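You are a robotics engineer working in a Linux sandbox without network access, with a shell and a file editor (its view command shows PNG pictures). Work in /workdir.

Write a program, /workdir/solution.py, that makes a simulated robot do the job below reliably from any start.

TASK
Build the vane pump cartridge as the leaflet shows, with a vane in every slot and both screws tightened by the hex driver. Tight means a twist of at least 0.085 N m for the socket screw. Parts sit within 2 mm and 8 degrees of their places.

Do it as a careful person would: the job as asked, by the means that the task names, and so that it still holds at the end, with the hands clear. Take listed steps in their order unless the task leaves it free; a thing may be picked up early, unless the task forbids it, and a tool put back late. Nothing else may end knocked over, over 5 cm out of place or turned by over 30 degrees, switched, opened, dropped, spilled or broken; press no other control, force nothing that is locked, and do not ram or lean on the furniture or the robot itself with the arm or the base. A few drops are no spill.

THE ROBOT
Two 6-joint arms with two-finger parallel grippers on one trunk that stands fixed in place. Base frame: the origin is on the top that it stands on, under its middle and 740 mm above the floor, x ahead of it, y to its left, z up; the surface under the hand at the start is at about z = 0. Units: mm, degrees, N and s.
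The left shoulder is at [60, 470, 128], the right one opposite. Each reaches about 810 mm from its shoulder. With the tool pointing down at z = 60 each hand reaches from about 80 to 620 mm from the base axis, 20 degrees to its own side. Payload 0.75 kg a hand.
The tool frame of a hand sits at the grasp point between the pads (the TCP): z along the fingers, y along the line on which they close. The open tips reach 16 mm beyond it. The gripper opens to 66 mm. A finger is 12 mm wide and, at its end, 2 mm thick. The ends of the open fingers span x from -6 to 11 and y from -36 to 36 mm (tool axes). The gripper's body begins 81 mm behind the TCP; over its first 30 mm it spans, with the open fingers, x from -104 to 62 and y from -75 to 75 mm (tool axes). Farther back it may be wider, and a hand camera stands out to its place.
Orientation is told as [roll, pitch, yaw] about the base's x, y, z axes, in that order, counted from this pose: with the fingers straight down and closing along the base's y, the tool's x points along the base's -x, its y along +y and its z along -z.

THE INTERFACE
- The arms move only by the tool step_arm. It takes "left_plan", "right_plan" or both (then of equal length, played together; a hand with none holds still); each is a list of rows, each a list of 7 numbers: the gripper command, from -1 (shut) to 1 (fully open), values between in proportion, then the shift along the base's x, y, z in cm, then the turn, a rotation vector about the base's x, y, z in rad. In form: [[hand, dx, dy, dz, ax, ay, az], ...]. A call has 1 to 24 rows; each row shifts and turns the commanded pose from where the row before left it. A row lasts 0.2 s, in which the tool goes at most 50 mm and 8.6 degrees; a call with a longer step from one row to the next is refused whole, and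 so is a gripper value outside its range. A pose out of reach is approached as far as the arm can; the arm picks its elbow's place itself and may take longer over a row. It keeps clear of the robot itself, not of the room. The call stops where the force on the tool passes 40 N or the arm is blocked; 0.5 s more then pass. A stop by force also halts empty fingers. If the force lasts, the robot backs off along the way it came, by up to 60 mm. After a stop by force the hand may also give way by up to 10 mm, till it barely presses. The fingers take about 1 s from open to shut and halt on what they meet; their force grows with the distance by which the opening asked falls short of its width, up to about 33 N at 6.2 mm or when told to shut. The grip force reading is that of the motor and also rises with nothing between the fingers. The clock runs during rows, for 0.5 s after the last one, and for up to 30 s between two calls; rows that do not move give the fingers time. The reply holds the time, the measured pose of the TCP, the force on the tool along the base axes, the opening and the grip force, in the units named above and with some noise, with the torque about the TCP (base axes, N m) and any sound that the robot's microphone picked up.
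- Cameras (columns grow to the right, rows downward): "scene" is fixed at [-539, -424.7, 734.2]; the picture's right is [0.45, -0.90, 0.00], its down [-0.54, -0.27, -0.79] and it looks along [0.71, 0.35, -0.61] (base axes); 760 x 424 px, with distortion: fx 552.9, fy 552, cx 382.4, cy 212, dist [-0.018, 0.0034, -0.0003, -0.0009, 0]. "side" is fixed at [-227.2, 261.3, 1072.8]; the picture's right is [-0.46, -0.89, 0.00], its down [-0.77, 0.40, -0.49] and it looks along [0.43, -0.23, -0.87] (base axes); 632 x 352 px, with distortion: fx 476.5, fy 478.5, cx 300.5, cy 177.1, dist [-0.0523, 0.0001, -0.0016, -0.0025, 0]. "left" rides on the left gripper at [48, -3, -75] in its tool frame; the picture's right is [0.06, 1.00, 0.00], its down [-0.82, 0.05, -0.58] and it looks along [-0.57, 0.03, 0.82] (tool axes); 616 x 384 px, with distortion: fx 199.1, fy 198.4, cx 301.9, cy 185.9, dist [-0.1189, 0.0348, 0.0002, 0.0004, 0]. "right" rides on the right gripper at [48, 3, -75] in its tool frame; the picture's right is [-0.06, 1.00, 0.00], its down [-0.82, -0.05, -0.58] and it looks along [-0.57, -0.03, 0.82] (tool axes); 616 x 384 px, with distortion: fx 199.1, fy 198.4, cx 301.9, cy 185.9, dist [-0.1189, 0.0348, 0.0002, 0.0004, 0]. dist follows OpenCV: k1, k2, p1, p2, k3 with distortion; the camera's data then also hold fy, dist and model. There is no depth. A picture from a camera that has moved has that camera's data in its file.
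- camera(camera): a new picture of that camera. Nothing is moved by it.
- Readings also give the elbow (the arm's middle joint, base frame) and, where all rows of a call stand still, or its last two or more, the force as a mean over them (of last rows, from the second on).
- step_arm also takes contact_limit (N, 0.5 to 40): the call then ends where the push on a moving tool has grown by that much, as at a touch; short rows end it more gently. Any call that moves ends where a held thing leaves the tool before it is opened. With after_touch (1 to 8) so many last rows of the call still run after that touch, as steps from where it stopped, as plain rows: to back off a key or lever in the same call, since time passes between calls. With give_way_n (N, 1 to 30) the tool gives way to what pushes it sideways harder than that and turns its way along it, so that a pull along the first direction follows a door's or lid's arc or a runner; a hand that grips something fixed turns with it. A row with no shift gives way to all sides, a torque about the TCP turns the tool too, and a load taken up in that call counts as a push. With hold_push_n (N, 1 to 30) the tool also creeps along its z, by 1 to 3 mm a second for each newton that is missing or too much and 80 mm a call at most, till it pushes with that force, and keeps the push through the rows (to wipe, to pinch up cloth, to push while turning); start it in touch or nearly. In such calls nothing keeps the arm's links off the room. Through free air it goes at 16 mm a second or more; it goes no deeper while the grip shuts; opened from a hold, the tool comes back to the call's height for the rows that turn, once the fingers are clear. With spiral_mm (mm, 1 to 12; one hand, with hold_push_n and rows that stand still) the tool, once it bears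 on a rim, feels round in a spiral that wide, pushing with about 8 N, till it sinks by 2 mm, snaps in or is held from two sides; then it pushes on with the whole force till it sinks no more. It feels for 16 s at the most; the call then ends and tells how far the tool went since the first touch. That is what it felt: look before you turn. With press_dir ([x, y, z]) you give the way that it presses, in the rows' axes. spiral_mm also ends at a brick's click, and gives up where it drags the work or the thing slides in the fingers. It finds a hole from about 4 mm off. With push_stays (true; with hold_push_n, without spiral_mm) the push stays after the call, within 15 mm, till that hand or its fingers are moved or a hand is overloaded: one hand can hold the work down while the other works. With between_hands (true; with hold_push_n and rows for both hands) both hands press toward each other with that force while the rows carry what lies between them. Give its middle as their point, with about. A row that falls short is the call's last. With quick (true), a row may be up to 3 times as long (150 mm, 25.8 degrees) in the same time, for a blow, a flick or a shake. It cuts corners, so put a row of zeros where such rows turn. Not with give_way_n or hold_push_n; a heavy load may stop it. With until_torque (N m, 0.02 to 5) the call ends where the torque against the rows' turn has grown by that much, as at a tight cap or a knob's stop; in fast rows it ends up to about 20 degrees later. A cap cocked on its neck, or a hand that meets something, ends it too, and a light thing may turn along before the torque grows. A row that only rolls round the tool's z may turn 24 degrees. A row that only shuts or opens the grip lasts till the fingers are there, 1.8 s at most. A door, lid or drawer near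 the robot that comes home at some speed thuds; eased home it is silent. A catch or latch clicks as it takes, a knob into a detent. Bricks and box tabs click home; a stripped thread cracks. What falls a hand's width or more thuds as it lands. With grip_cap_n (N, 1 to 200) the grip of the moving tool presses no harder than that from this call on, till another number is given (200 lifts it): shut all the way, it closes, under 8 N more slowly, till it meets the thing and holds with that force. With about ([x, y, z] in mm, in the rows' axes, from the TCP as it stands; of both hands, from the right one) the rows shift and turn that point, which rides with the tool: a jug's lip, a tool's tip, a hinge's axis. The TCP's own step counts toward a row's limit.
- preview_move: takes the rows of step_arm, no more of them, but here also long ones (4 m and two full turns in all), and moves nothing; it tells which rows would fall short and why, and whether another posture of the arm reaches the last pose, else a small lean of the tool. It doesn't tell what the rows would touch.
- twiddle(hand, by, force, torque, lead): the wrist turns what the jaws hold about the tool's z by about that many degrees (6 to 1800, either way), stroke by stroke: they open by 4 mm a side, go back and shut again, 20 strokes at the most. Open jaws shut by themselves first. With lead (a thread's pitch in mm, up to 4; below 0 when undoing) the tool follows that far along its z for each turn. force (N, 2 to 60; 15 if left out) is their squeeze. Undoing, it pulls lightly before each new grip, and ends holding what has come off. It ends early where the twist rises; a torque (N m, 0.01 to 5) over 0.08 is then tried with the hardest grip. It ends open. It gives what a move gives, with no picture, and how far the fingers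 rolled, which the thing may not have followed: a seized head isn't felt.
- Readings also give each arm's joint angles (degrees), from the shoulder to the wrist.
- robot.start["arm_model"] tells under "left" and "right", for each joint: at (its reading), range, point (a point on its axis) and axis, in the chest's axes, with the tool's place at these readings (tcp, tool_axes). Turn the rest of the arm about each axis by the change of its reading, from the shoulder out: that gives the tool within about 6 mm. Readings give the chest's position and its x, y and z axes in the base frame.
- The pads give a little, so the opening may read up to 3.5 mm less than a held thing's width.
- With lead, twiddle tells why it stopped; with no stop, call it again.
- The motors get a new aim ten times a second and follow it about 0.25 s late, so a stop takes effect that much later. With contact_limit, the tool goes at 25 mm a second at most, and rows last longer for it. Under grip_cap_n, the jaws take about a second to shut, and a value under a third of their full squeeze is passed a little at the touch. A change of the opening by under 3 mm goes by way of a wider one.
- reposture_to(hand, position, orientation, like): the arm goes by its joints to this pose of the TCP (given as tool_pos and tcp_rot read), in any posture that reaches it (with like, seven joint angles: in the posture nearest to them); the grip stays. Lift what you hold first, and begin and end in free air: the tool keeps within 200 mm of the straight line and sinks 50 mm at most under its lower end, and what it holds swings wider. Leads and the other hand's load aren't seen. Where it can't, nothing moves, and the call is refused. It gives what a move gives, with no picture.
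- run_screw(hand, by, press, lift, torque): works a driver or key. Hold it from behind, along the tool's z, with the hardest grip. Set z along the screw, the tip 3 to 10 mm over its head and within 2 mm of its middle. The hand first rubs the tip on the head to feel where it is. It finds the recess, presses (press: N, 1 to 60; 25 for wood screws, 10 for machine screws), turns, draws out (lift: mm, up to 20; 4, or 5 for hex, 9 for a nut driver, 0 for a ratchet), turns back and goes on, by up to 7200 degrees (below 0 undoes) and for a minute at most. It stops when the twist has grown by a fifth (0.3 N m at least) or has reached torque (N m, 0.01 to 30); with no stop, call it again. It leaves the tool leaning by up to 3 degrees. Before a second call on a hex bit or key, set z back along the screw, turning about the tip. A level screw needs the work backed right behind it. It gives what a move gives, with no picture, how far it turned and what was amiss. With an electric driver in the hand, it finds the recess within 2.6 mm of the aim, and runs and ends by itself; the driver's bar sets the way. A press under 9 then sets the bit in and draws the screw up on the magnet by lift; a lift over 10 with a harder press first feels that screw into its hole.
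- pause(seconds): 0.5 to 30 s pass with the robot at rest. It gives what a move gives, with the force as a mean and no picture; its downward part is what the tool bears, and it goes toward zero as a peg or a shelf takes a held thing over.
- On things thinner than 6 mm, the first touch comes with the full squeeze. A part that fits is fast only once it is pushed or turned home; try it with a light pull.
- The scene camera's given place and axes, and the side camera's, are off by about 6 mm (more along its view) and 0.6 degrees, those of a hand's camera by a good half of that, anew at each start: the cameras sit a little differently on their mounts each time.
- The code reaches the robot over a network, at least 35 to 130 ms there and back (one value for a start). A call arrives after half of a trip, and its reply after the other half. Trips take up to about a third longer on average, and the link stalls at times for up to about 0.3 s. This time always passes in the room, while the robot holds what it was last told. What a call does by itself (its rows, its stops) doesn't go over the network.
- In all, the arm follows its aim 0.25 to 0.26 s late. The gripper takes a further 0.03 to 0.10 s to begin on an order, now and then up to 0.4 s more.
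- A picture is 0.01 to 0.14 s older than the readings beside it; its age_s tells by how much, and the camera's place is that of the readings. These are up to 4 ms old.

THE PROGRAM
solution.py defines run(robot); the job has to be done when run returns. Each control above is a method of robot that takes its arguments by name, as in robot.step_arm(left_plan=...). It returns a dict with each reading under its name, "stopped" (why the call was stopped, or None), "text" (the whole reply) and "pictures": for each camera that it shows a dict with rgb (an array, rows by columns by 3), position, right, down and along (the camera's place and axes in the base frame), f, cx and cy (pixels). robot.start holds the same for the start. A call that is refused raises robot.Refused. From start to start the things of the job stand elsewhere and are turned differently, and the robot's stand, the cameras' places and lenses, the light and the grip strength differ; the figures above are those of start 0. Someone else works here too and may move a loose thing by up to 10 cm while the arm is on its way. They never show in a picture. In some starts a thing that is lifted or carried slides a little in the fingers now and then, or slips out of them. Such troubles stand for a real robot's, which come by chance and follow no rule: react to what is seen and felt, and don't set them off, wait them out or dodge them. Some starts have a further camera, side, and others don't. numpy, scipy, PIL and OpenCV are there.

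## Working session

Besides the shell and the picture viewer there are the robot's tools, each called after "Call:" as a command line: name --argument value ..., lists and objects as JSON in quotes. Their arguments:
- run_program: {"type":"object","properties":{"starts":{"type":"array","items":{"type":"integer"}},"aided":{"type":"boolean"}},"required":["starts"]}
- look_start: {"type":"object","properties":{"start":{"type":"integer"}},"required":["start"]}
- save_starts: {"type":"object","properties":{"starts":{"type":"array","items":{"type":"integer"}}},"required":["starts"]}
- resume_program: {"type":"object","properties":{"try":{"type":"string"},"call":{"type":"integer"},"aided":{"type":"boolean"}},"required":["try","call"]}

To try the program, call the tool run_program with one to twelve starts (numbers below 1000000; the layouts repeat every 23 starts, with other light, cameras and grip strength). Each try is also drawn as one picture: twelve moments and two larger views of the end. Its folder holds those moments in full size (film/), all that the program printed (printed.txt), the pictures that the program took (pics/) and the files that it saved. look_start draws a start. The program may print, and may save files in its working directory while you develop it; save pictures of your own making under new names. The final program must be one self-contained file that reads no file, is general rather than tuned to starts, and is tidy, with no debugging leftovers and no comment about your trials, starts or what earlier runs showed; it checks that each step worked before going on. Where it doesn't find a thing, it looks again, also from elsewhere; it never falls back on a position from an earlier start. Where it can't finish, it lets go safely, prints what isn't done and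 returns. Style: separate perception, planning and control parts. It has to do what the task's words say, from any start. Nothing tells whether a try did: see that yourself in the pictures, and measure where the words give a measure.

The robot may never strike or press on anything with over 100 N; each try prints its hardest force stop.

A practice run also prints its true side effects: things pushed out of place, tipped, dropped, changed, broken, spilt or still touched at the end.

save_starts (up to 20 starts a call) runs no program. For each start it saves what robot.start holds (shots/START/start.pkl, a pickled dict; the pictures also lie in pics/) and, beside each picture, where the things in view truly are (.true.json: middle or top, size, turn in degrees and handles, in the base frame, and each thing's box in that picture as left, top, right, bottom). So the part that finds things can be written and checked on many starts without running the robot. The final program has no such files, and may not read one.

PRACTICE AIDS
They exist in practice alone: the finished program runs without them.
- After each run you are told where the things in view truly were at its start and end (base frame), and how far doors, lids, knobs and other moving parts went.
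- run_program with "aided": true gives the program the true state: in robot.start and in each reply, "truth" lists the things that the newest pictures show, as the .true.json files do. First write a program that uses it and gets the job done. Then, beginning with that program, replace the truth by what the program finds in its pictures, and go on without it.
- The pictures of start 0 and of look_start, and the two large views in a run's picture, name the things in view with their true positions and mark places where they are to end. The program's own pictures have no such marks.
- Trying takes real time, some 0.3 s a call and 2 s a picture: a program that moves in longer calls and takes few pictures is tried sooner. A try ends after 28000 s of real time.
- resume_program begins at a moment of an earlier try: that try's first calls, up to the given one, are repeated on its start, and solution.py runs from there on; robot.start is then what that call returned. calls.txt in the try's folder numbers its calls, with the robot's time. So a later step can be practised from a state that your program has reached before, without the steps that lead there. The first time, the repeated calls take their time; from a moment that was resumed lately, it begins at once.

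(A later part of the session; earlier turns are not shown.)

View /workdir/v/a.png

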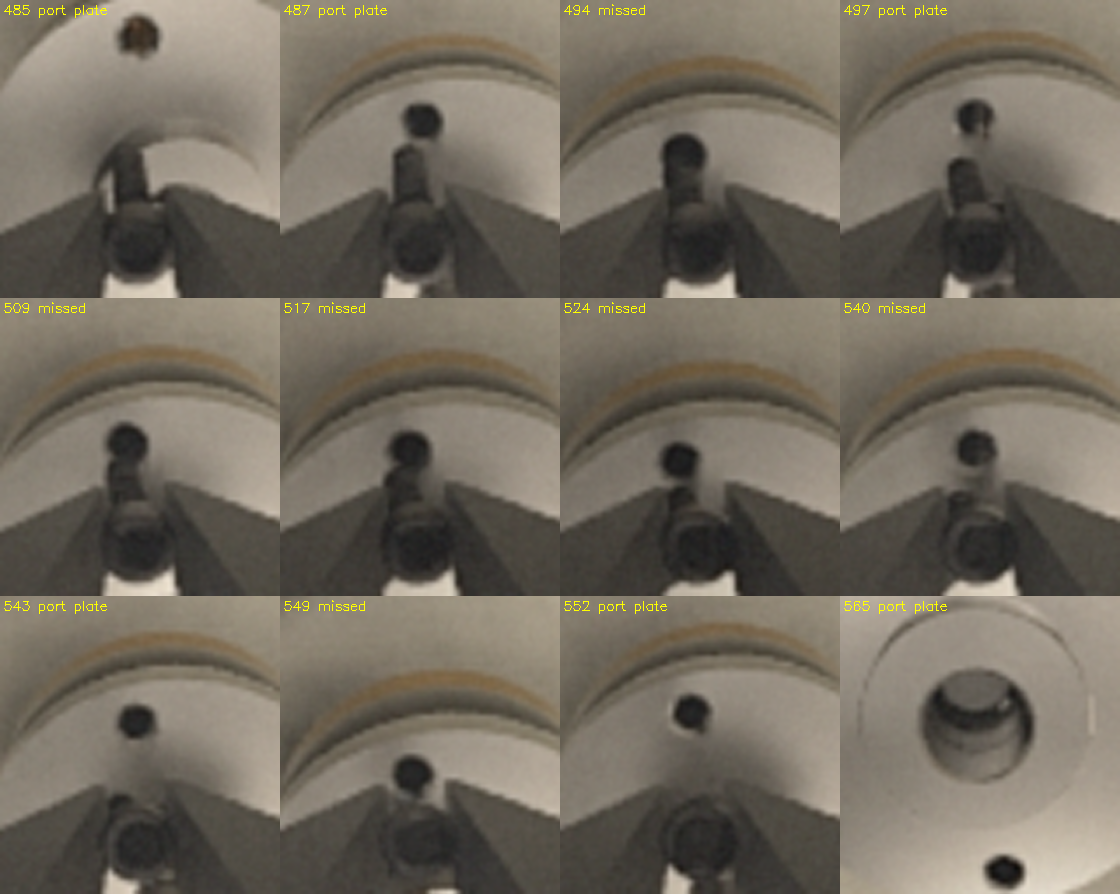

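```bash
cd /workdir && cat src/d_w_held.py src/b_shapes.py
```

```text
# ============================================================================
# PERCEPTION: THE THING IN THE HAND
# Its pose is given in the tool frame, together with whether all of it could be measured.
# ============================================================================

DISC_SIZES = {"port plate": DISC_RADIUS, "cam ring": DISC_RADIUS, "rotor": ROTOR_RADIUS, "top plate": DISC_RADIUS}
DRIVER_CAP = Shape([arc(8.7, 0, span=(start, start + 360)) for start in (0, 6)])


def held_disc(picture, name, pose):
    """A disc is sought where it was, then wherever it can have slid or tipped to in the fingers."""
    tool, shape, pads = picture.stance.tool, SHAPES[name], frame((TIP_X, 0, TIP_Z - 5))
    covariance = np.diag([1.5, 1.5, 1.5, 1.5, 1.5, 2.5]) ** 2
    fit = locate(picture, shape, tool @ pose, covariance, DISC_SIZES[name])
    if fit.share < FINE_SHARE:
        guesses = [tool @ pads @ frame((0, 0, slide), (0, tip, 0)) @ inv(pads) @ pose
                   for slide in (-4, 0, 4, 8) for tip in symmetric_range(28, 7)]
        fit = better(fit, [refine(picture, shape, guess, 2 * covariance, guess) for guess in guesses])
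    say('  held', name, fit.hits, fit.shown, step_between(pose, inv(tool) @ fit.pose))  # dev
    return (inv(tool) @ fit.pose, True) if fit.share > GOOD_SHARE else (pose, False)


def rod_end(picture, line):
    """The pixel at which a thin rod ends, on a line of pixels that runs up along it."""
    def strip(pixels, across, along):
        return np.mean([cv2.remap(picture.smooth, np.float32(pixels + shift)[None], None, cv2.INTER_CUBIC)[0]
                        for shift in itertools.product(across, along)], 0)

    def contrast(pixels, along):
        middle = strip(pixels, (-1, 0, 1), along)
        return np.minimum(*(norm(middle - strip(pixels, [side], along), axis=1) for side in (-5, 5)))

    ending = np.max([contrast(line + (aside, 0), (1.5, 2.5, 3.5, 4.5))
                     - 3 * contrast(line + (aside, 0), (-1.5, -2.5, -3.5)) for aside in (-1.5, 0, 1.5)], 0)
    end = line[ending.argmax()]
    shifts = symmetric_range(2.5, 0.1)[:, None] * (1, 0)
    flanks = [norm(strip(end + shifts, [side + 1.5], range(2, 10))
                   - strip(end + shifts, [side - 1.5], range(2, 10)), axis=1) for side in (-3.2, 3.2)]
    line = line + shifts[np.prod(flanks, 0).argmax()]
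    edge = norm(strip(line, (-1, 0, 1), [0.75]) - strip(line, (-1, 0, 1), [-0.75]), axis=1)
    return line[(edge * (abs(line[:, 1] - end[1]) < 2)).argmax()]


def point_at(picture, pixel, z):
    """The point of the tool frame at this z that shows at the pixel."""
    point = np.array([0, 0, z], float)
    for _ in range(4):
        near = picture.project(carried(picture.stance.tool, point + np.array([(0, 0, 0), (1, 0, 0), (0, 1, 0)])))
        point[:2] += np.linalg.solve((near[1:] - near[0]).T, pixel - near[0])
    return point


def rod_pose(pose, foot, toward):
    """A rod's pose moved to a new foot and leant toward a point, without spinning it."""
    lean = np.cross(pose[:3, 2], (toward - foot) / norm(toward - foot))
    return nudged(pose, np.r_[foot - pose[:3, 3], np.degrees(lean)])


def driver_cap(picture, pose):
    """The middle of the cap of the driver's handle in the tool frame, or None."""
    tool = picture.stance.tool
    cap = tool @ pose @ upright(z=DRIVER_LENGTH)
    shifts = itertools.product(symmetric_range(9, 0.7), symmetric_range(4, 0.7), symmetric_range(12, 1))
    shifts = np.array(list(shifts)) @ tool[:3, :3].T
    start = frame(shifts[picture.match(DRIVER_CAP, cap, shifts, slack=4).argmax()]) @ cap
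    fit = refine(picture, DRIVER_CAP, start, np.diag([2, 2, 2, 2, 2, 0.1]) ** 2, start, (4, 3, 2, 1.5))
    say('  cap', fit.hits, fit.shown)  # dev
    return (inv(tool) @ fit.pose)[:3, 3] if fit.share > GOOD_SHARE else None


def held_driver(picture, pose):
    """The bit's end gives the driver's lean, and the handle's cap how far it has slid."""
    cap, rim = driver_cap(picture, pose), np.array([BIT_RADIUS - 0.2, 0, 0])
    length = pose[2, 3] if cap is None else cap[2] + DRIVER_LENGTH
    line = symmetric_range(13, 0.1)[:, None] * (1, 0, 0) + rim + (0, 0, length)
    tip = point_at(picture, rod_end(picture, picture.project(carried(picture.stance.tool, line))), length) - rim
    say('  held driver', tip)  # dev
    return rod_pose(pose, tip, np.array([0, 0, TIP_Z / 2]) if cap is None else cap), cap is not None


def hide_held(picture, name, pose):
    pose, before = picture.stance.tool @ pose, picture.free.copy()
    for piece in BODIES[name]:
        picture.hide_solid(carried(pose, piece))
    if name == "cam ring":
        for z in (0, RING_HEIGHT):
            bore = picture.project(carried(pose, arc(BORE_RADIUS - 1.5, z, oval=BORE_OVAL)[:, :3]))
            before &= cv2.fillPoly(np.zeros_like(before), [np.int32(bore + 0.5)], 1)
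        picture.free |= before


# ============================================================================
# PERCEPTION: EDGE MODELS
# An edge is an array of samples [point, tangent, facing]. A sample shows only
# from the side that it faces; one with no facing shows from everywhere.
# ============================================================================

EDGE_STEP = 2.0


def arc(radius, z, centre=(0, 0), span=(0, 360), oval=0.0, facing=0.0):
    count = max(2, round(np.radians(span[1] - span[0]) * radius / EDGE_STEP))
    angles = span[0] + (span[1] - span[0]) * (np.arange(count) + 0.5) / count
    radii = radius + oval * np.cos(np.radians(2 * angles))
    zero = np.zeros(count)
    return np.c_[polar(radii, angles) + centre, zero + z,
                 polar(1, angles + 90), zero, polar(facing, angles), zero]


def segment(start, end, facing=(0, 0, 0), step=EDGE_STEP):
    start, along = np.array(start, float), np.subtract(end, start)
    count = max(1, round(norm(along) / step))
    shares = (np.arange(count)[:, None] + 0.5) / count
    return np.c_[start + shares * along, np.tile(np.r_[along / norm(along), facing], (count, 1))]


def placed(edges, pose):
    turn = pose[:3, :3].T
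    return np.c_[carried(pose, edges[:, :3]), edges[:, 3:6] @ turn, edges[:, 6:9] @ turn, edges[:, 9:]]


def wall(top_edge, height):
    """An outer wall: its top edge, facing outward, with the wall's height as a last column."""
    return np.c_[top_edge, np.full(len(top_edge), height)]


@dataclass
class Shape:
    """What shows of a thing: plain edges, walls, and posts (x, y, radius, foot, top).

    Posts and drums are upright cylinders that hide what lies behind them; posts also
    show their outline.
    """
    edges: list = field(default_factory=list)
    walls: list = field(default_factory=list)
    posts: list = field(default_factory=list)
    drums: list = field(default_factory=list)

    def __add__(self, other):
        return Shape(self.edges + other.edges, self.walls + other.walls,
                     self.posts + other.posts, self.drums + other.drums)

    def at(self, pose):
        """The same shape, stood at an upright pose."""
        def stood(cylinders):
            return [(*carried(pose, (x, y, 0))[:2], radius, foot + pose[2, 3], top + pose[2, 3])
                    for x, y, radius, foot, top in cylinders]
        return Shape([placed(e, pose) for e in self.edges], [placed(w, pose) for w in self.walls],
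                     stood(self.posts), stood(self.drums))

    def seen_from(self, eye):
        """The samples [point, tangent] that show from a place in the shape's own frame."""
        samples = np.vstack(self.edges + [self._wall_edges(w, eye) for w in self.walls]
                            + [line for post in self.posts for line in self._outline(post, eye)])
        rays = eye - samples[:, :3]
        shows = ~samples[:, 6:].any(1) | ((samples[:, 6:] * rays).sum(1) > 0.08 * norm(rays, axis=1))
        for x, y, radius, _, top in self.posts + self.drums:
            to_axis = (x, y) - samples[:, :2]
            under_top = np.clip((top - samples[:, 2]) / np.maximum(rays[:, 2], 1e-6), 0, 1)
            nearest = (to_axis * rays[:, :2]).sum(1) / ((rays[:, :2] ** 2).sum(1) + 1e-9)
            miss = norm(to_axis - np.clip(nearest, 0, under_top)[:, None] * rays[:, :2], axis=1)
            shows &= (miss > radius - 0.1) | (samples[:, 2] > top - 0.5)
        return samples[shows, :6]

    @staticmethod
    def _wall_edges(samples, eye):
        """A wall seen at a grazing angle shows its foot alone; a hidden one its top alone."""
        rays = eye - samples[:, :3]
        width = (samples[:, 6:9] * rays).sum(1) * samples[:, 9] / (rays ** 2).sum(1)
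        top = np.c_[samples[:, :6], np.zeros((len(samples), 3))]
        foot = top.copy()
        foot[:, 2] -= samples[:, 9]
        return np.vstack([top[(width < 0) | (width > 0.02)], foot[width > 0]])

    @staticmethod
    def _outline(post, eye):
        x, y, radius, foot, top = post
        to_eye = eye[:2] - (x, y)
        seen_length = (top - foot) * norm(to_eye) / norm(eye - (x, y, top))
        if norm(to_eye) < 1.5 * radius or seen_length < EDGE_STEP:
            return []
        spread = np.degrees(np.arccos(radius / norm(to_eye)))
        sides = polar(radius, bearing(to_eye) + np.array([-spread, spread])) + (x, y)
        step = EDGE_STEP * (top - foot) / seen_length
        return [segment((*side, foot), (*side, top), step=step) for side in sides]


def hole_mouths(z, pin_radius, screw_radius):
    return ([arc(pin_radius, z, hole) for hole in PIN_HOLES]
            + [arc(screw_radius, z, hole) for hole in SCREW_HOLES])


def disc_wall(height, radius=DISC_RADIUS):
    return Shape(walls=[wall(arc(radius, height, facing=1), height)])


def slab(length, width, height, corner=4.0):
    """A block with cut corners."""
    x, y = length / 2 - 0.1, width / 2 - 0.1
    half = [(x, corner - y), (x, y - corner), (x - corner, y), (corner - x, y)]
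    corners = np.c_[np.vstack([half, np.negative(half)]), np.full(8, height)]
    return Shape(walls=[wall(segment(a, b, np.cross(b - a, (0, 0, 1)) / norm(b - a), 3.0), height)
                        for a, b in zip(corners, np.roll(corners, -1, 0))])


def around(shape, angles):
    return sum((shape.at(upright(yaw=angle)) for angle in angles), Shape())


PORT_FACE = (Shape(hole_mouths(PORT_HEIGHT, 4.87, 4.04) + [arc(6.7, SHAFT_TOP)],
                   posts=[(0, 0, SHAFT_RADIUS, PORT_HEIGHT, SHAFT_TOP - 1)])
             + around(Shape([arc(r, PORT_HEIGHT, span=(27, 63)) for r in (18.4, 23.3)]
                            + [segment((*polar(19, a), PORT_HEIGHT), (*polar(23, a), PORT_HEIGHT))
                               for a in (25, 65)]), (0, 90, 180, 270)))
RING_FACE = Shape(hole_mouths(RING_HEIGHT, 5.15, 4.27) + [arc(26.6, RING_HEIGHT, oval=BORE_OVAL)])
TOP_FACE = Shape(hole_mouths(FLANGE_HEIGHT, 5.07, 4.11) + [arc(HUB_RADIUS, HUB_TOP), arc(9.16, HUB_TOP)],
                 posts=[(0, 0, HUB_RADIUS, FLANGE_HEIGHT, HUB_TOP)])
ROTOR_BORE = Shape([arc(9.2, RING_HEIGHT)], drums=[(0, 0, ROTOR_RADIUS, 0, RING_HEIGHT)])
ROTOR_SLOTS = around(Shape([arc(ROTOR_RADIUS, RING_HEIGHT, span=(8, 28)),
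                            segment((12.4, -1.5, RING_HEIGHT), (12.4, 1.5, RING_HEIGHT))]
                           + [segment((13, y, RING_HEIGHT), (23, y, RING_HEIGHT)) for y in (-2.42, 2.42)]),
                     SLOT_ANGLES)
SHAPES = {
    "port plate": PORT_FACE + disc_wall(PORT_HEIGHT),
    "cam ring": RING_FACE + disc_wall(RING_HEIGHT, 41.9)
    + Shape([arc(BORE_RADIUS, 1.0, oval=BORE_OVAL, facing=-1)]),
    "top plate": TOP_FACE + disc_wall(FLANGE_HEIGHT),
    "rotor": ROTOR_BORE + ROTOR_SLOTS
    + around(Shape([arc(ROTOR_RADIUS, 0, span=(8, 28), facing=1)]), SLOT_ANGLES),
    "vane block": slab(*TRAY_SIZE),
    "screw block": slab(*BLOCK_SIZE) + Shape(
        [arc(COLLAR_RADIUS, COLLAR_TOP)],
        posts=[(0, 0, COLLAR_RADIUS, BLOCK_SIZE[2], COLLAR_TOP)]).at(raised(DRIVER_SOCKET, -SOCKET_FLOOR)),
    "pin": Shape([arc(3.07, PIN_LENGTH)], posts=[(0, 0, PIN_RADIUS, 14, PIN_LENGTH - 1)]),
    "screw": Shape([arc(4.8, SCREW_LENGTH)], posts=[(0, 0, SHANK_RADIUS, 14, SHANK_LENGTH)],
                   drums=[(0, 0, HEAD_RADIUS, SHANK_LENGTH, SCREW_LENGTH)]),
    "vane": Shape([segment((-4.5, y, VANE_HEIGHT), (4.5, y, VANE_HEIGHT)) for y in (-1.2, 1.2)]
                  + [segment((x, -1, VANE_HEIGHT), (x, 1, VANE_HEIGHT)) for x in (-5.1, 5.1)]),
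    "hex driver": Shape(posts=[(0, 0, BIT_RADIUS, COLLAR_TOP, BIT_LENGTH)]),
}
```

```bash
cd /workdir && cat src/c_vision.py src/f_control.py
```

```text
# ============================================================================
# PERCEPTION: PICTURES AND FITS
# ============================================================================

CAMERA_MOUNTS = {
    "left": np.array([[0.0598, -0.8166, -0.5741, 48.40], [0.9982, 0.0488, 0.0346, -2.94],
                      [-0.0003, -0.5751, 0.8181, -75.02], [0, 0, 0, 1]]),
    "right": np.array([[-0.0598, -0.8168, -0.5739, 47.82], [0.9982, -0.0490, -0.0342, 2.82],
                       [-0.0002, -0.5749, 0.8182, -74.29], [0, 0, 0, 1]]),
}
MOUNT_SPREAD = np.array([3.0, 3.0, 4.0, 0.3, 0.3, 0.3])
DIRECTIONS = 8  # edges are sorted into this many directions
EDGE_NOISE = 0.6  # px
FINE_SHARE, GOOD_SHARE, FAIR_SHARE = 0.65, 0.55, 0.47  # of a fitted shape's samples that lie on edges


def finger_corners(opening, sign):
    """A finger's outline in the tool frame: down its back, across its tip, up its pad."""
    y = opening / 2
    back, rear = np.array([8.19, y + 2.1, TIP_Z]), np.array([-1.45, y - 0.08, TIP_Z])
    corners = [back + 30 * np.array([0.203, 0.418, -1]), back, (8.19, y - 0.02, TIP_Z),
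               rear, rear + 30 * np.array([-0.365, 0.10, -1])]
    return np.array(corners) * (1, sign, 1)


def finger_shape(opening):
    edges = []
    for sign in (-1, 1):
        corners = finger_corners(opening, sign)
        for a, b in (corners[:2], corners[2:4], corners[3:]):
            inset = 2 * (b - a) / norm(b - a)
            edges.append(segment(a + inset, b - inset, step=norm(b - a) / 14))
    return Shape(edges)


class Picture:
    """A picture of a hand's camera, with the camera's pose and the pixels that the hand hides."""

    def __init__(self, data, camera, stance=None):
        self.data, self.camera, self.stance = data, camera, stance
        self.rgb = np.asarray(data["rgb"], np.float32)
        self.smooth = cv2.GaussianBlur(self.rgb, (0, 0), 0.6)
        self.free = np.zeros(self.rgb.shape[:2], np.uint8)
        self.free[3:-3, 3:-3] = 1

    def project(self, points):
        local = carried(inv(self.camera), points)
        depth = np.maximum(local[..., 2], 1.0)
        x, y = np.clip(local[..., 0] / depth, -3, 3), np.clip(local[..., 1] / depth, -3, 3)
        k1, k2, p1, p2, k3 = self.data.get("dist", np.zeros(5))
        r2 = x * x + y * y
        gain = 1 + r2 * (k1 + r2 * (k2 + r2 * k3))
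        u = x * gain + 2 * p1 * x * y + p2 * (r2 + 2 * x * x)
        v = y * gain + 2 * p2 * x * y + p1 * (r2 + 2 * y * y)
        return np.stack([self.data["f"] * u + self.data["cx"],
                         self.data.get("fy", self.data["f"]) * v + self.data["cy"]], -1)

    def index(self, pixels):
        rows, columns = self.free.shape
        return (np.clip(pixels[..., 1] + 0.5, 0, rows - 1).astype(int),
                np.clip(pixels[..., 0] + 0.5, 0, columns - 1).astype(int))

    def shows(self, points):
        return self.free[self.index(self.project(points))] > 0

    def colours(self, points):
        return self.smooth[self.index(self.project(points))]

    def hide(self, outline):
        outline = np.round(outline).astype(np.int32)
        cv2.fillPoly(self.free, [outline], 0)
        cv2.polylines(self.free, [outline], True, 0, 5)

    def hide_fingers(self, tool, opening):
        rows, columns = self.free.shape
        for sign, border in ((-1, 0), (1, columns)):
            pixels = self.project(carried(tool, finger_corners(opening, sign)))
            pad = pixels[4] + 8 * (pixels[4] - pixels[3])
            self.hide(np.vstack([(border, pixels[0, 1] - 8), pixels, pad, (border, 2 * rows)]))
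        self.free[int(0.86 * rows):] = 0

    def hide_solid(self, points):
        self.hide(cv2.convexHull(self.project(points).astype(np.float32))[:, 0])

    @cached_property
    def tint(self):
        """How much redder than the bench each pixel is, as a log ratio of red to blue."""
        redness = np.log((self.smooth[..., 0] + 6) / (self.smooth[..., 2] + 6))
        return redness - np.median(redness[(self.free > 0) & (redness > -0.2)])

    @cached_property
    def edge_distance(self):
        """For each direction, how far each pixel lies from an edge that runs that way."""
        tone = cv2.GaussianBlur(16 * np.sqrt(self.rgb + 8), (0, 0), 0.9)
        dx, dy = cv2.Sobel(tone, -1, 1, 0), cv2.Sobel(tone, -1, 0, 1)
        channel = np.hypot(dx, dy).argmax(2)[..., None]
        dx, dy = (np.take_along_axis(d, channel, 2)[..., 0] for d in (dx, dy))
        floor = max(10.0, 2.0 * float(np.median(np.hypot(dx, dy))))
        on_edge = cv2.Canny(np.int16(dx), np.int16(dy), floor, 2 * floor, L2gradient=True) > 0
        running = np.arctan2(dx, -dy) * DIRECTIONS / np.pi
        return np.array([cv2.distanceTransform(
            np.uint8(~(on_edge & (abs(wrapped(running - k, DIRECTIONS)) < 1))), cv2.DIST_L2, 3)
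            for k in range(DIRECTIONS)])

    def samples(self, shape, pose):
        """The shape's visible samples, as points and tangents in the outer frame."""
        samples = shape.seen_from((inv(pose) @ self.camera)[:3, 3])
        return carried(pose, samples[:, :3]), samples[:, 3:] @ pose[:3, :3].T

    def trace(self, points, tangents):
        pixels = self.project(points)
        along = self.project(points + 0.1 * tangents) - pixels
        return pixels, along / (norm(along, axis=-1, keepdims=True) + 1e-9)

    def match(self, shape, pose, shifts, slack, most=160):
        """How well the shape's edges lie on the picture's (0 to 1), for each shift of the pose."""
        points, tangents = self.samples(shape, pose)
        chosen = np.linspace(0, len(points) - 1, min(most, len(points))).astype(int)
        points, (_, along) = points[chosen], self.trace(points[chosen], tangents[chosen])
        running = np.round(np.arctan2(along[:, 1], along[:, 0]) * DIRECTIONS / np.pi).astype(int)
        where = self.index(self.project(np.float32(points + np.reshape(shifts, (-1, 1, 3)))))
        near = np.maximum(0, 1 - self.edge_distance[(running % DIRECTIONS, *where)] / slack)
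        free = self.free[where]
        return (near * free).sum(1) / (free.sum(1) + 0.15 * len(points) + 1e-9)

    def nearest_edges(self, pixels, along, reach):
        """For each sample, the way across it to the best edge within reach, and if there is one."""
        across = np.c_[-along[:, 1], along[:, 0]]
        ways = np.arange(-reach - 1, reach + 1.01, 0.25)
        profile = 0
        for aside in (-1, 0, 1):
            line = np.float32((pixels + aside * along)[:, None] + ways[:, None] * across[:, None])
            profile = profile + cv2.remap(self.smooth, line, None, cv2.INTER_CUBIC) / 3
        slope, ways = norm(profile[:, 4:] - profile[:, :-4], axis=2), ways[3:-3]
        before, middle, after = slope[:, :-2], slope[:, 1:-1], slope[:, 2:]
        peak = (middle > before) & (middle >= after) & (middle > 2.5 + 0.025 * profile[:, 3:-3].mean(2))
        merit = peak * np.sqrt(middle) * np.exp(-(ways / reach) ** 2)
        best = np.arange(len(pixels)), merit.argmax(1)
        bend = np.minimum((before - 2 * middle + after)[best], -1e-6)
        return ways[best[1]] + 0.125 * np.clip((before - after)[best] / bend, -1, 1), peak.any(1)


@dataclass
class Fit:
    """A fitted pose. step and weight are the picture's own estimate and its information."""
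    pose: np.ndarray
    step: np.ndarray
    weight: np.ndarray
    hits: int = 0
    shown: int = 0

    @property
    def share(self):
        return self.hits / (self.shown + 5)


def refine(picture, shape, prior, covariance, start, reaches=(6, 4, 3, 2, 1.5, 1.5)):
    """Draws the shape's edges onto the picture's, within what the prior allows."""
    fit = Fit(start, np.zeros(6), np.zeros((6, 6)))
    firmness = inv(covariance)
    for reach in reaches:
        points, tangents = picture.samples(shape, fit.pose)
        shown = picture.shows(points)
        if shown.sum() < 6:
            return Fit(start, np.zeros(6), np.zeros((6, 6)))
        points = points[shown]
        pixels, along = picture.trace(points, tangents[shown])
        way, found = picture.nearest_edges(pixels, along, reach)
        by_shift = ((picture.project(points + 0.1 * np.eye(3)[:, None]) - pixels)
                    * np.c_[-along[:, 1], along[:, 0]]).sum(2).T / 0.1
        slopes = np.c_[by_shift, np.radians(np.cross(points - fit.pose[:3, 3], by_shift))]
        to_prior, step = step_between(fit.pose, prior), np.zeros(6)
        for _ in range(4):
            trust = found / (1 + ((way - slopes @ step) / (0.4 * reach)) ** 2) ** 2
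            weighted = slopes.T * trust / (EDGE_NOISE * reach / 1.5) ** 2
            weight = weighted @ slopes
            step = np.linalg.solve(weight + firmness, weighted @ way + firmness @ to_prior)
        hits = found & (abs(way - slopes @ step) < 0.7)
        weight += 1e-4 * np.eye(6)
        own_step = np.linalg.solve(weight, weighted @ (way - slopes @ step))
        fit = Fit(nudged(fit.pose, step), own_step, weight, int(hits.sum()), len(points))
    return fit


def better(fit, rivals, margin=1.12):
    """The fit, unless one of its rivals is clearly better."""
    rival = max(rivals, key=lambda rival: rival.hits)
    return rival if rival.share > GOOD_SHARE and rival.hits > margin * fit.hits + 8 else fit


def locate(picture, shape, prior, covariance, size):
    """The best fit of a standing shape within about three deviations of the prior."""
    spread = 3 * np.sqrt(np.diag(covariance))
    pitch = 3 * norm(prior[:3, 3] - picture.camera[:3, 3]) / picture.data["f"]
    shifts = np.array(list(itertools.product(
        *map(symmetric_range, np.minimum(spread[:3], (40, 40, 10)), (pitch, pitch, 10)))))
    guesses = []
    for turn in symmetric_range(min(spread[5], 90), np.degrees(1.5 * pitch / size)):
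        scores = picture.match(shape, prior @ upright(yaw=turn), shifts, slack=5)
        guesses += [(scores[i], *shifts[i], turn) for i in np.argsort(-scores)[:4]]
    starts = []
    for _, *guess in sorted(guesses, reverse=True):
        distances = (norm(np.subtract(guess, other) * (1, 1, 1, np.radians(size))) for other in starts)
        if len(starts) < 5 and all(distance > 2.5 * pitch for distance in distances):
            starts.append(guess)
    fits = [refine(picture, shape, prior, covariance, frame(shift) @ prior @ upright(yaw=turn))
            for *shift, turn in starts]
    fits.append(refine(picture, shape, prior, covariance, prior, (3, 2, 1.5, 1.5)))

    def merit(fit):
        strayed = step_between(prior, fit.pose)
        return fit.hits / (fit.shown + 40) - min(0.1, 0.005 * strayed @ np.linalg.solve(covariance, strayed))

    return max(fits, key=merit)


def best_turn(picture, shape, pose, half_range):
    """The turn about its own axis at which a shape fits best, and that fit."""
    turns = symmetric_range(half_range, 1.5)
    scores = [picture.match(shape, pose @ upright(yaw=turn), (0, 0, 0), slack=2.5)[0] for turn in turns]
    start = pose @ upright(yaw=turns[np.argmax(scores)])
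    fit = refine(picture, shape, start, np.diag([0.2, 0.2, 0.2, 0.1, 0.1, 3]) ** 2, start, (2, 1.5, 1.5))
    return yaw_of(inv(pose) @ fit.pose), fit


def fit_mount(side, shots):
    """Where the camera truly sits on the hand, from pictures of the fingers at known openings."""
    nominal = CAMERA_MOUNTS[side]
    lens = frame(nominal[:3, 3])
    prior, covariance = lens, np.diag(MOUNT_SPREAD ** 2)
    for data, opening in shots:
        picture, shape = Picture(data, nominal), finger_shape(opening).at(inv(lens))
        spread = 3.2 * np.sqrt(np.diag(covariance))
        shifts = np.array(list(itertools.product(*(symmetric_range(s, 0.8) for s in spread[:3]))))
        best = shifts[np.argsort(-picture.match(shape, prior, shifts, slack=3))[:40:8]]
        fit = max((refine(picture, shape, prior, covariance, frame(shift) @ prior, (3, 2, 1.5, 1, 1))
                   for shift in best), key=lambda fit: fit.hits)
        if fit.share < 0.6:
            return None
        prior, covariance = fit.pose, inv(inv(covariance) + fit.weight)
    return lens @ inv(prior) @ nominal


# ============================================================================
# CONTROL
# ============================================================================

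FULL_OPENING = 66.0
MOST_ROWS = 24
OVERRUN = 70.0  # how far a hand goes on after it has lost its load
ROLL_SENSE = {"left": -1, "right": 1}  # the left arm's joints read as in a mirror


def joint_lag(side, tool, heading):
    """By how much the joints trail their command, under gravity and by friction."""
    reach = norm((wrist_of(tool) - SHOULDERS[side])[:2]) / 100
    by_gravity = np.array([0, -0.3, -0.18, 0, 0.2, 0]) * (reach - 3)
    return by_gravity + heading * np.array([0, 0.18 * reach, 0.46, 0, 0.28, 0])


class Link:
    """The robot and its newest readings."""

    def __init__(self, robot):
        self.robot, self.readings = robot, dict(robot.start)

    def call(self, control, **arguments):
        try:
            reply = getattr(self.robot, control)(**arguments)
        except self.robot.Refused as refusal:
            raise Setback(f"{control} was refused: {refusal}") from refusal
        self.readings.update(reply)
        return reply


@dataclass
class Held:
    """A thing in the fingers: its pose in the tool frame, the opening that it gave, and
    where it was taken from (its socket, or its pose on the bench)."""
    name: str
    pose: np.ndarray
    width: float
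    origin: np.ndarray
    measured: bool = True  # whether the last try to see its pose worked

    @property
    def is_awry(self):
        """Tells whether a disc or the driver has slid or tipped so far that it should be taken anew."""
        tipped = np.degrees(np.arccos(min(1.0, -self.pose[2, 2])))
        tip_height = carried(inv(self.pose), (TIP_X, 0, TIP_Z))[2]
        if self.name == "hex driver":
            return tipped > 6 or not 72 < tip_height < 104
        return not self.measured or tipped > LEAN + 5 or not 1.5 < tip_height < HANDLING[self.name].height - 6.5


class Arm:
    """One arm. aim is where it is meant to be, sent its command, tool what the readings give."""

    def __init__(self, link, side):
        self.link, self.side = link, side
        self.aim = self.sent = upright(*self.tool[:3, 3], bearing(self.tool[:, 1]) - 90) @ DOWN
        self.heading = np.zeros(6)  # which way each joint last went
        self.asked_opening = FULL_OPENING
        self.mount = CAMERA_MOUNTS[side]
        self.visit = 0
        self.held = None

    def reading(self, name):
        return self.link.readings[f"{self.side}_{name}"]

    @property
    def tool(self):
        turn = Rotation.from_euler("xyz", self.reading("tcp_rot"), degrees=True)
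        return frame(self.reading("tool_pos"), turn.as_rotvec(degrees=True)) @ DOWN

    @property
    def opening(self):
        return float(self.reading("grip_width"))

    @property
    def body(self):
        """The hand and what it holds, as points in the tool frame."""
        if not self.held:
            return hand_points(max(self.opening, self.asked_opening))
        return np.vstack([hand_points(self.opening), carried(self.held.pose, np.vstack(BODIES[self.held.name]))])

    def stance(self, tool):
        load = self.held.name if self.held and self.held.name in DISC_SIZES else None
        return Stance(self.side, tool, load, self.visit)

    def shoot(self):
        return self.link.call("camera", camera=self.side)["pictures"][self.side]

    def _send(self, steps, **options):
        """Plays one row for each step of the command; tells whether all of them ran."""
        grip = 2 * self.asked_opening / FULL_OPENING - 1
        rows = [np.r_[grip, step[:3] / 10, np.radians(step[3:])].tolist() for step in steps]
        start = self.tool
        reply = self.link.call("step_arm", **{f"{self.side}_plan": rows}, **options)
        cut_short = bool(reply["stopped"]) or any("out of reach" in key for key in reply)
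        if cut_short:
            self.aim = self.sent = self.tool
        if self.held and self.opening < 0.45 * self.held.width:
            lost, self.held = self.held, None
            back = (start - self.tool)[:2, 3]
            raise Dropped(lost.name, upright(*back * OVERRUN / max(norm(back), OVERRUN)) @ self.tool @ lost.pose)
        return not cut_short

    def _advance(self, aim):
        """The step of the command that leads the tool to the next aim, the joints' lag included."""
        change = joint_angles(self.side, aim) - joint_angles(self.side, self.aim)
        if norm(change) < 1e-6:
            return np.zeros(6)
        self.heading = np.clip(self.heading + change / 0.25, -1, 1)
        lead = joint_jacobian(self.side, aim, aim[:3, 3]) @ joint_lag(self.side, aim, self.heading)
        step = step_between(self.sent, nudged(aim, lead))
        step *= min(1, 49 / (norm(step[:3]) + 1e-9), 8.5 / (norm(step[3:]) + 1e-9))
        self.aim, self.sent = aim, nudged(self.sent, step)
        return step

    def play(self, aims):
        aims = [aim for a, b in zip([self.aim] + aims, aims) for aim in eased(self.side, a, b)]
        return all(self._send([self._advance(aim) for aim in aims[first:first + MOST_ROWS]])
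                   for first in range(0, len(aims), MOST_ROWS))

    def grip(self, opening):
        self.held, self.asked_opening = None, min(opening, FULL_OPENING)
        self.play([self.aim])

    def follow(self, corners):
        """Moves through the corners, slowing at each."""
        aims = [self.aim]
        for corner in corners:
            if norm(step_between(aims[-1], corner)) > 0.5:
                aims += glide(self.side, aims[-1], corner, 30) + [corner]
        self.visit += 1
        if not self.play(aims[1:]):
            raise Setback(f"the {self.side} arm was stopped on its way")

    def rise(self, height, stride=10, up=UP):
        """Shifts the aim straight up, or down."""
        return self.play(glide(self.side, self.aim, in_reach(self.side, frame(height * up) @ self.aim), stride))

    def settle(self, goal, slack, tries=7):
        """Brings the fingertips, or the foot of what they hold, to the goal by the readings.

        Friction makes small corrections stick, so each one is a fresh descent from above.
        """
        foot = frame(self.held.pose[:3, 3] if self.held else (TIP_X, 0, TIP_Z))
        leaning = not self.held and goal[2, 2] > -0.98
        up, propped = -goal[:3, 2] if leaning else UP, 0
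        for attempt in range(tries + 1):
            miss = step_between(self.tool @ foot, goal @ foot)
            allowed = slack * (1 + 0.1 * attempt)
            if norm(miss[:2]) < allowed and abs(miss[2]) < 1 + allowed and norm(miss[3:]) < 0.6 + allowed:
                say('   settled', attempt, miss)  # dev
                return True
            propped = (propped + 1) * (miss[2] < -3 - allowed)
            if attempt == tries or propped > 2:
                break
            gain = 1.0 if attempt == 0 else np.where(abs(miss) > 3, 0.9, 0.7)
            aim = nudged(self.aim @ foot, gain * miss) @ inv(foot)
            top, *descent = (frame(height * up) @ aim for height in (20, 12, 6, 0, 0))
            if not self.play(glide(self.side, self.aim, in_reach(self.side, top), 30) + descent):
                self.rise(max(0.0, aim[2, 3] - self.aim[2, 3]) + 12)
                break
        say('   UNSETTLED', attempt, miss)  # dev
        return False

    def lower(self, depth, overdrive, up=UP):
        """Sinks by depth, or till the command has run ahead by overdrive; gives how far it sank."""
        start, sunk, pushed = self.tool[2, 3], 0.0, 0.0
        while sunk < depth - 1 and pushed - sunk < overdrive:
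            step = max(2.0, min(8, depth - sunk, overdrive + 2 - (pushed - sunk)))
            if not self.rise(-step, 3, up):
                break
            sunk, pushed = start - self.tool[2, 3], pushed + step
        say('   lowered', round(depth, 1), round(sunk, 1), round(pushed, 1), self.reading('contact_force'))  # dev
        return sunk

    def renew_command(self):
        """Gives the command afresh as a whole pose, since the sum of many rows drifts."""
        orientation = Rotation.from_matrix((self.sent @ DOWN)[:3, :3]).as_euler("xyz", degrees=True)
        self.link.call("reposture_to", hand=self.side, position=self.sent[:3, 3].tolist(),
                       orientation=orientation.tolist(), like=list(self.reading("joint angles")))

    def push(self, force, rows=5):
        """Creeps along the tool's z into touch and presses. The command must be renewed afterward."""
        self._send([np.zeros(6)] * rows, hold_push_n=force)

    def roll(self, angle, **options):
        """Rolls the wrist alone; gives by how many degrees it trails, which grows with the twist."""
        count = int(abs(angle) / 15) + 1
        step = np.r_[0, 0, 0, self.sent[:3, 2] * angle / count]
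        self.aim, self.sent = self.aim @ upright(yaw=angle), self.sent @ upright(yaw=angle)
        if not self._send([step] * count, **options):
            raise Setback(f"the {self.side} wrist was stopped")
        return joint_angles(self.side, self.sent)[5] - ROLL_SENSE[self.side] * self.reading("joint angles")[-1]

    def draw_back(self, height):
        """Rises after a push, by the readings, and renews the command there."""
        goal = self.tool[2, 3] + height
        for _ in range(4):
            if self.tool[2, 3] < goal - 4:
                self.rise(goal - self.tool[2, 3] + 4, 8)
        surplus = self.aim[2, 3] - self.tool[2, 3]
        self.aim, self.sent = raised(self.aim, -surplus), raised(self.sent, -surplus)
        self.renew_command()
```

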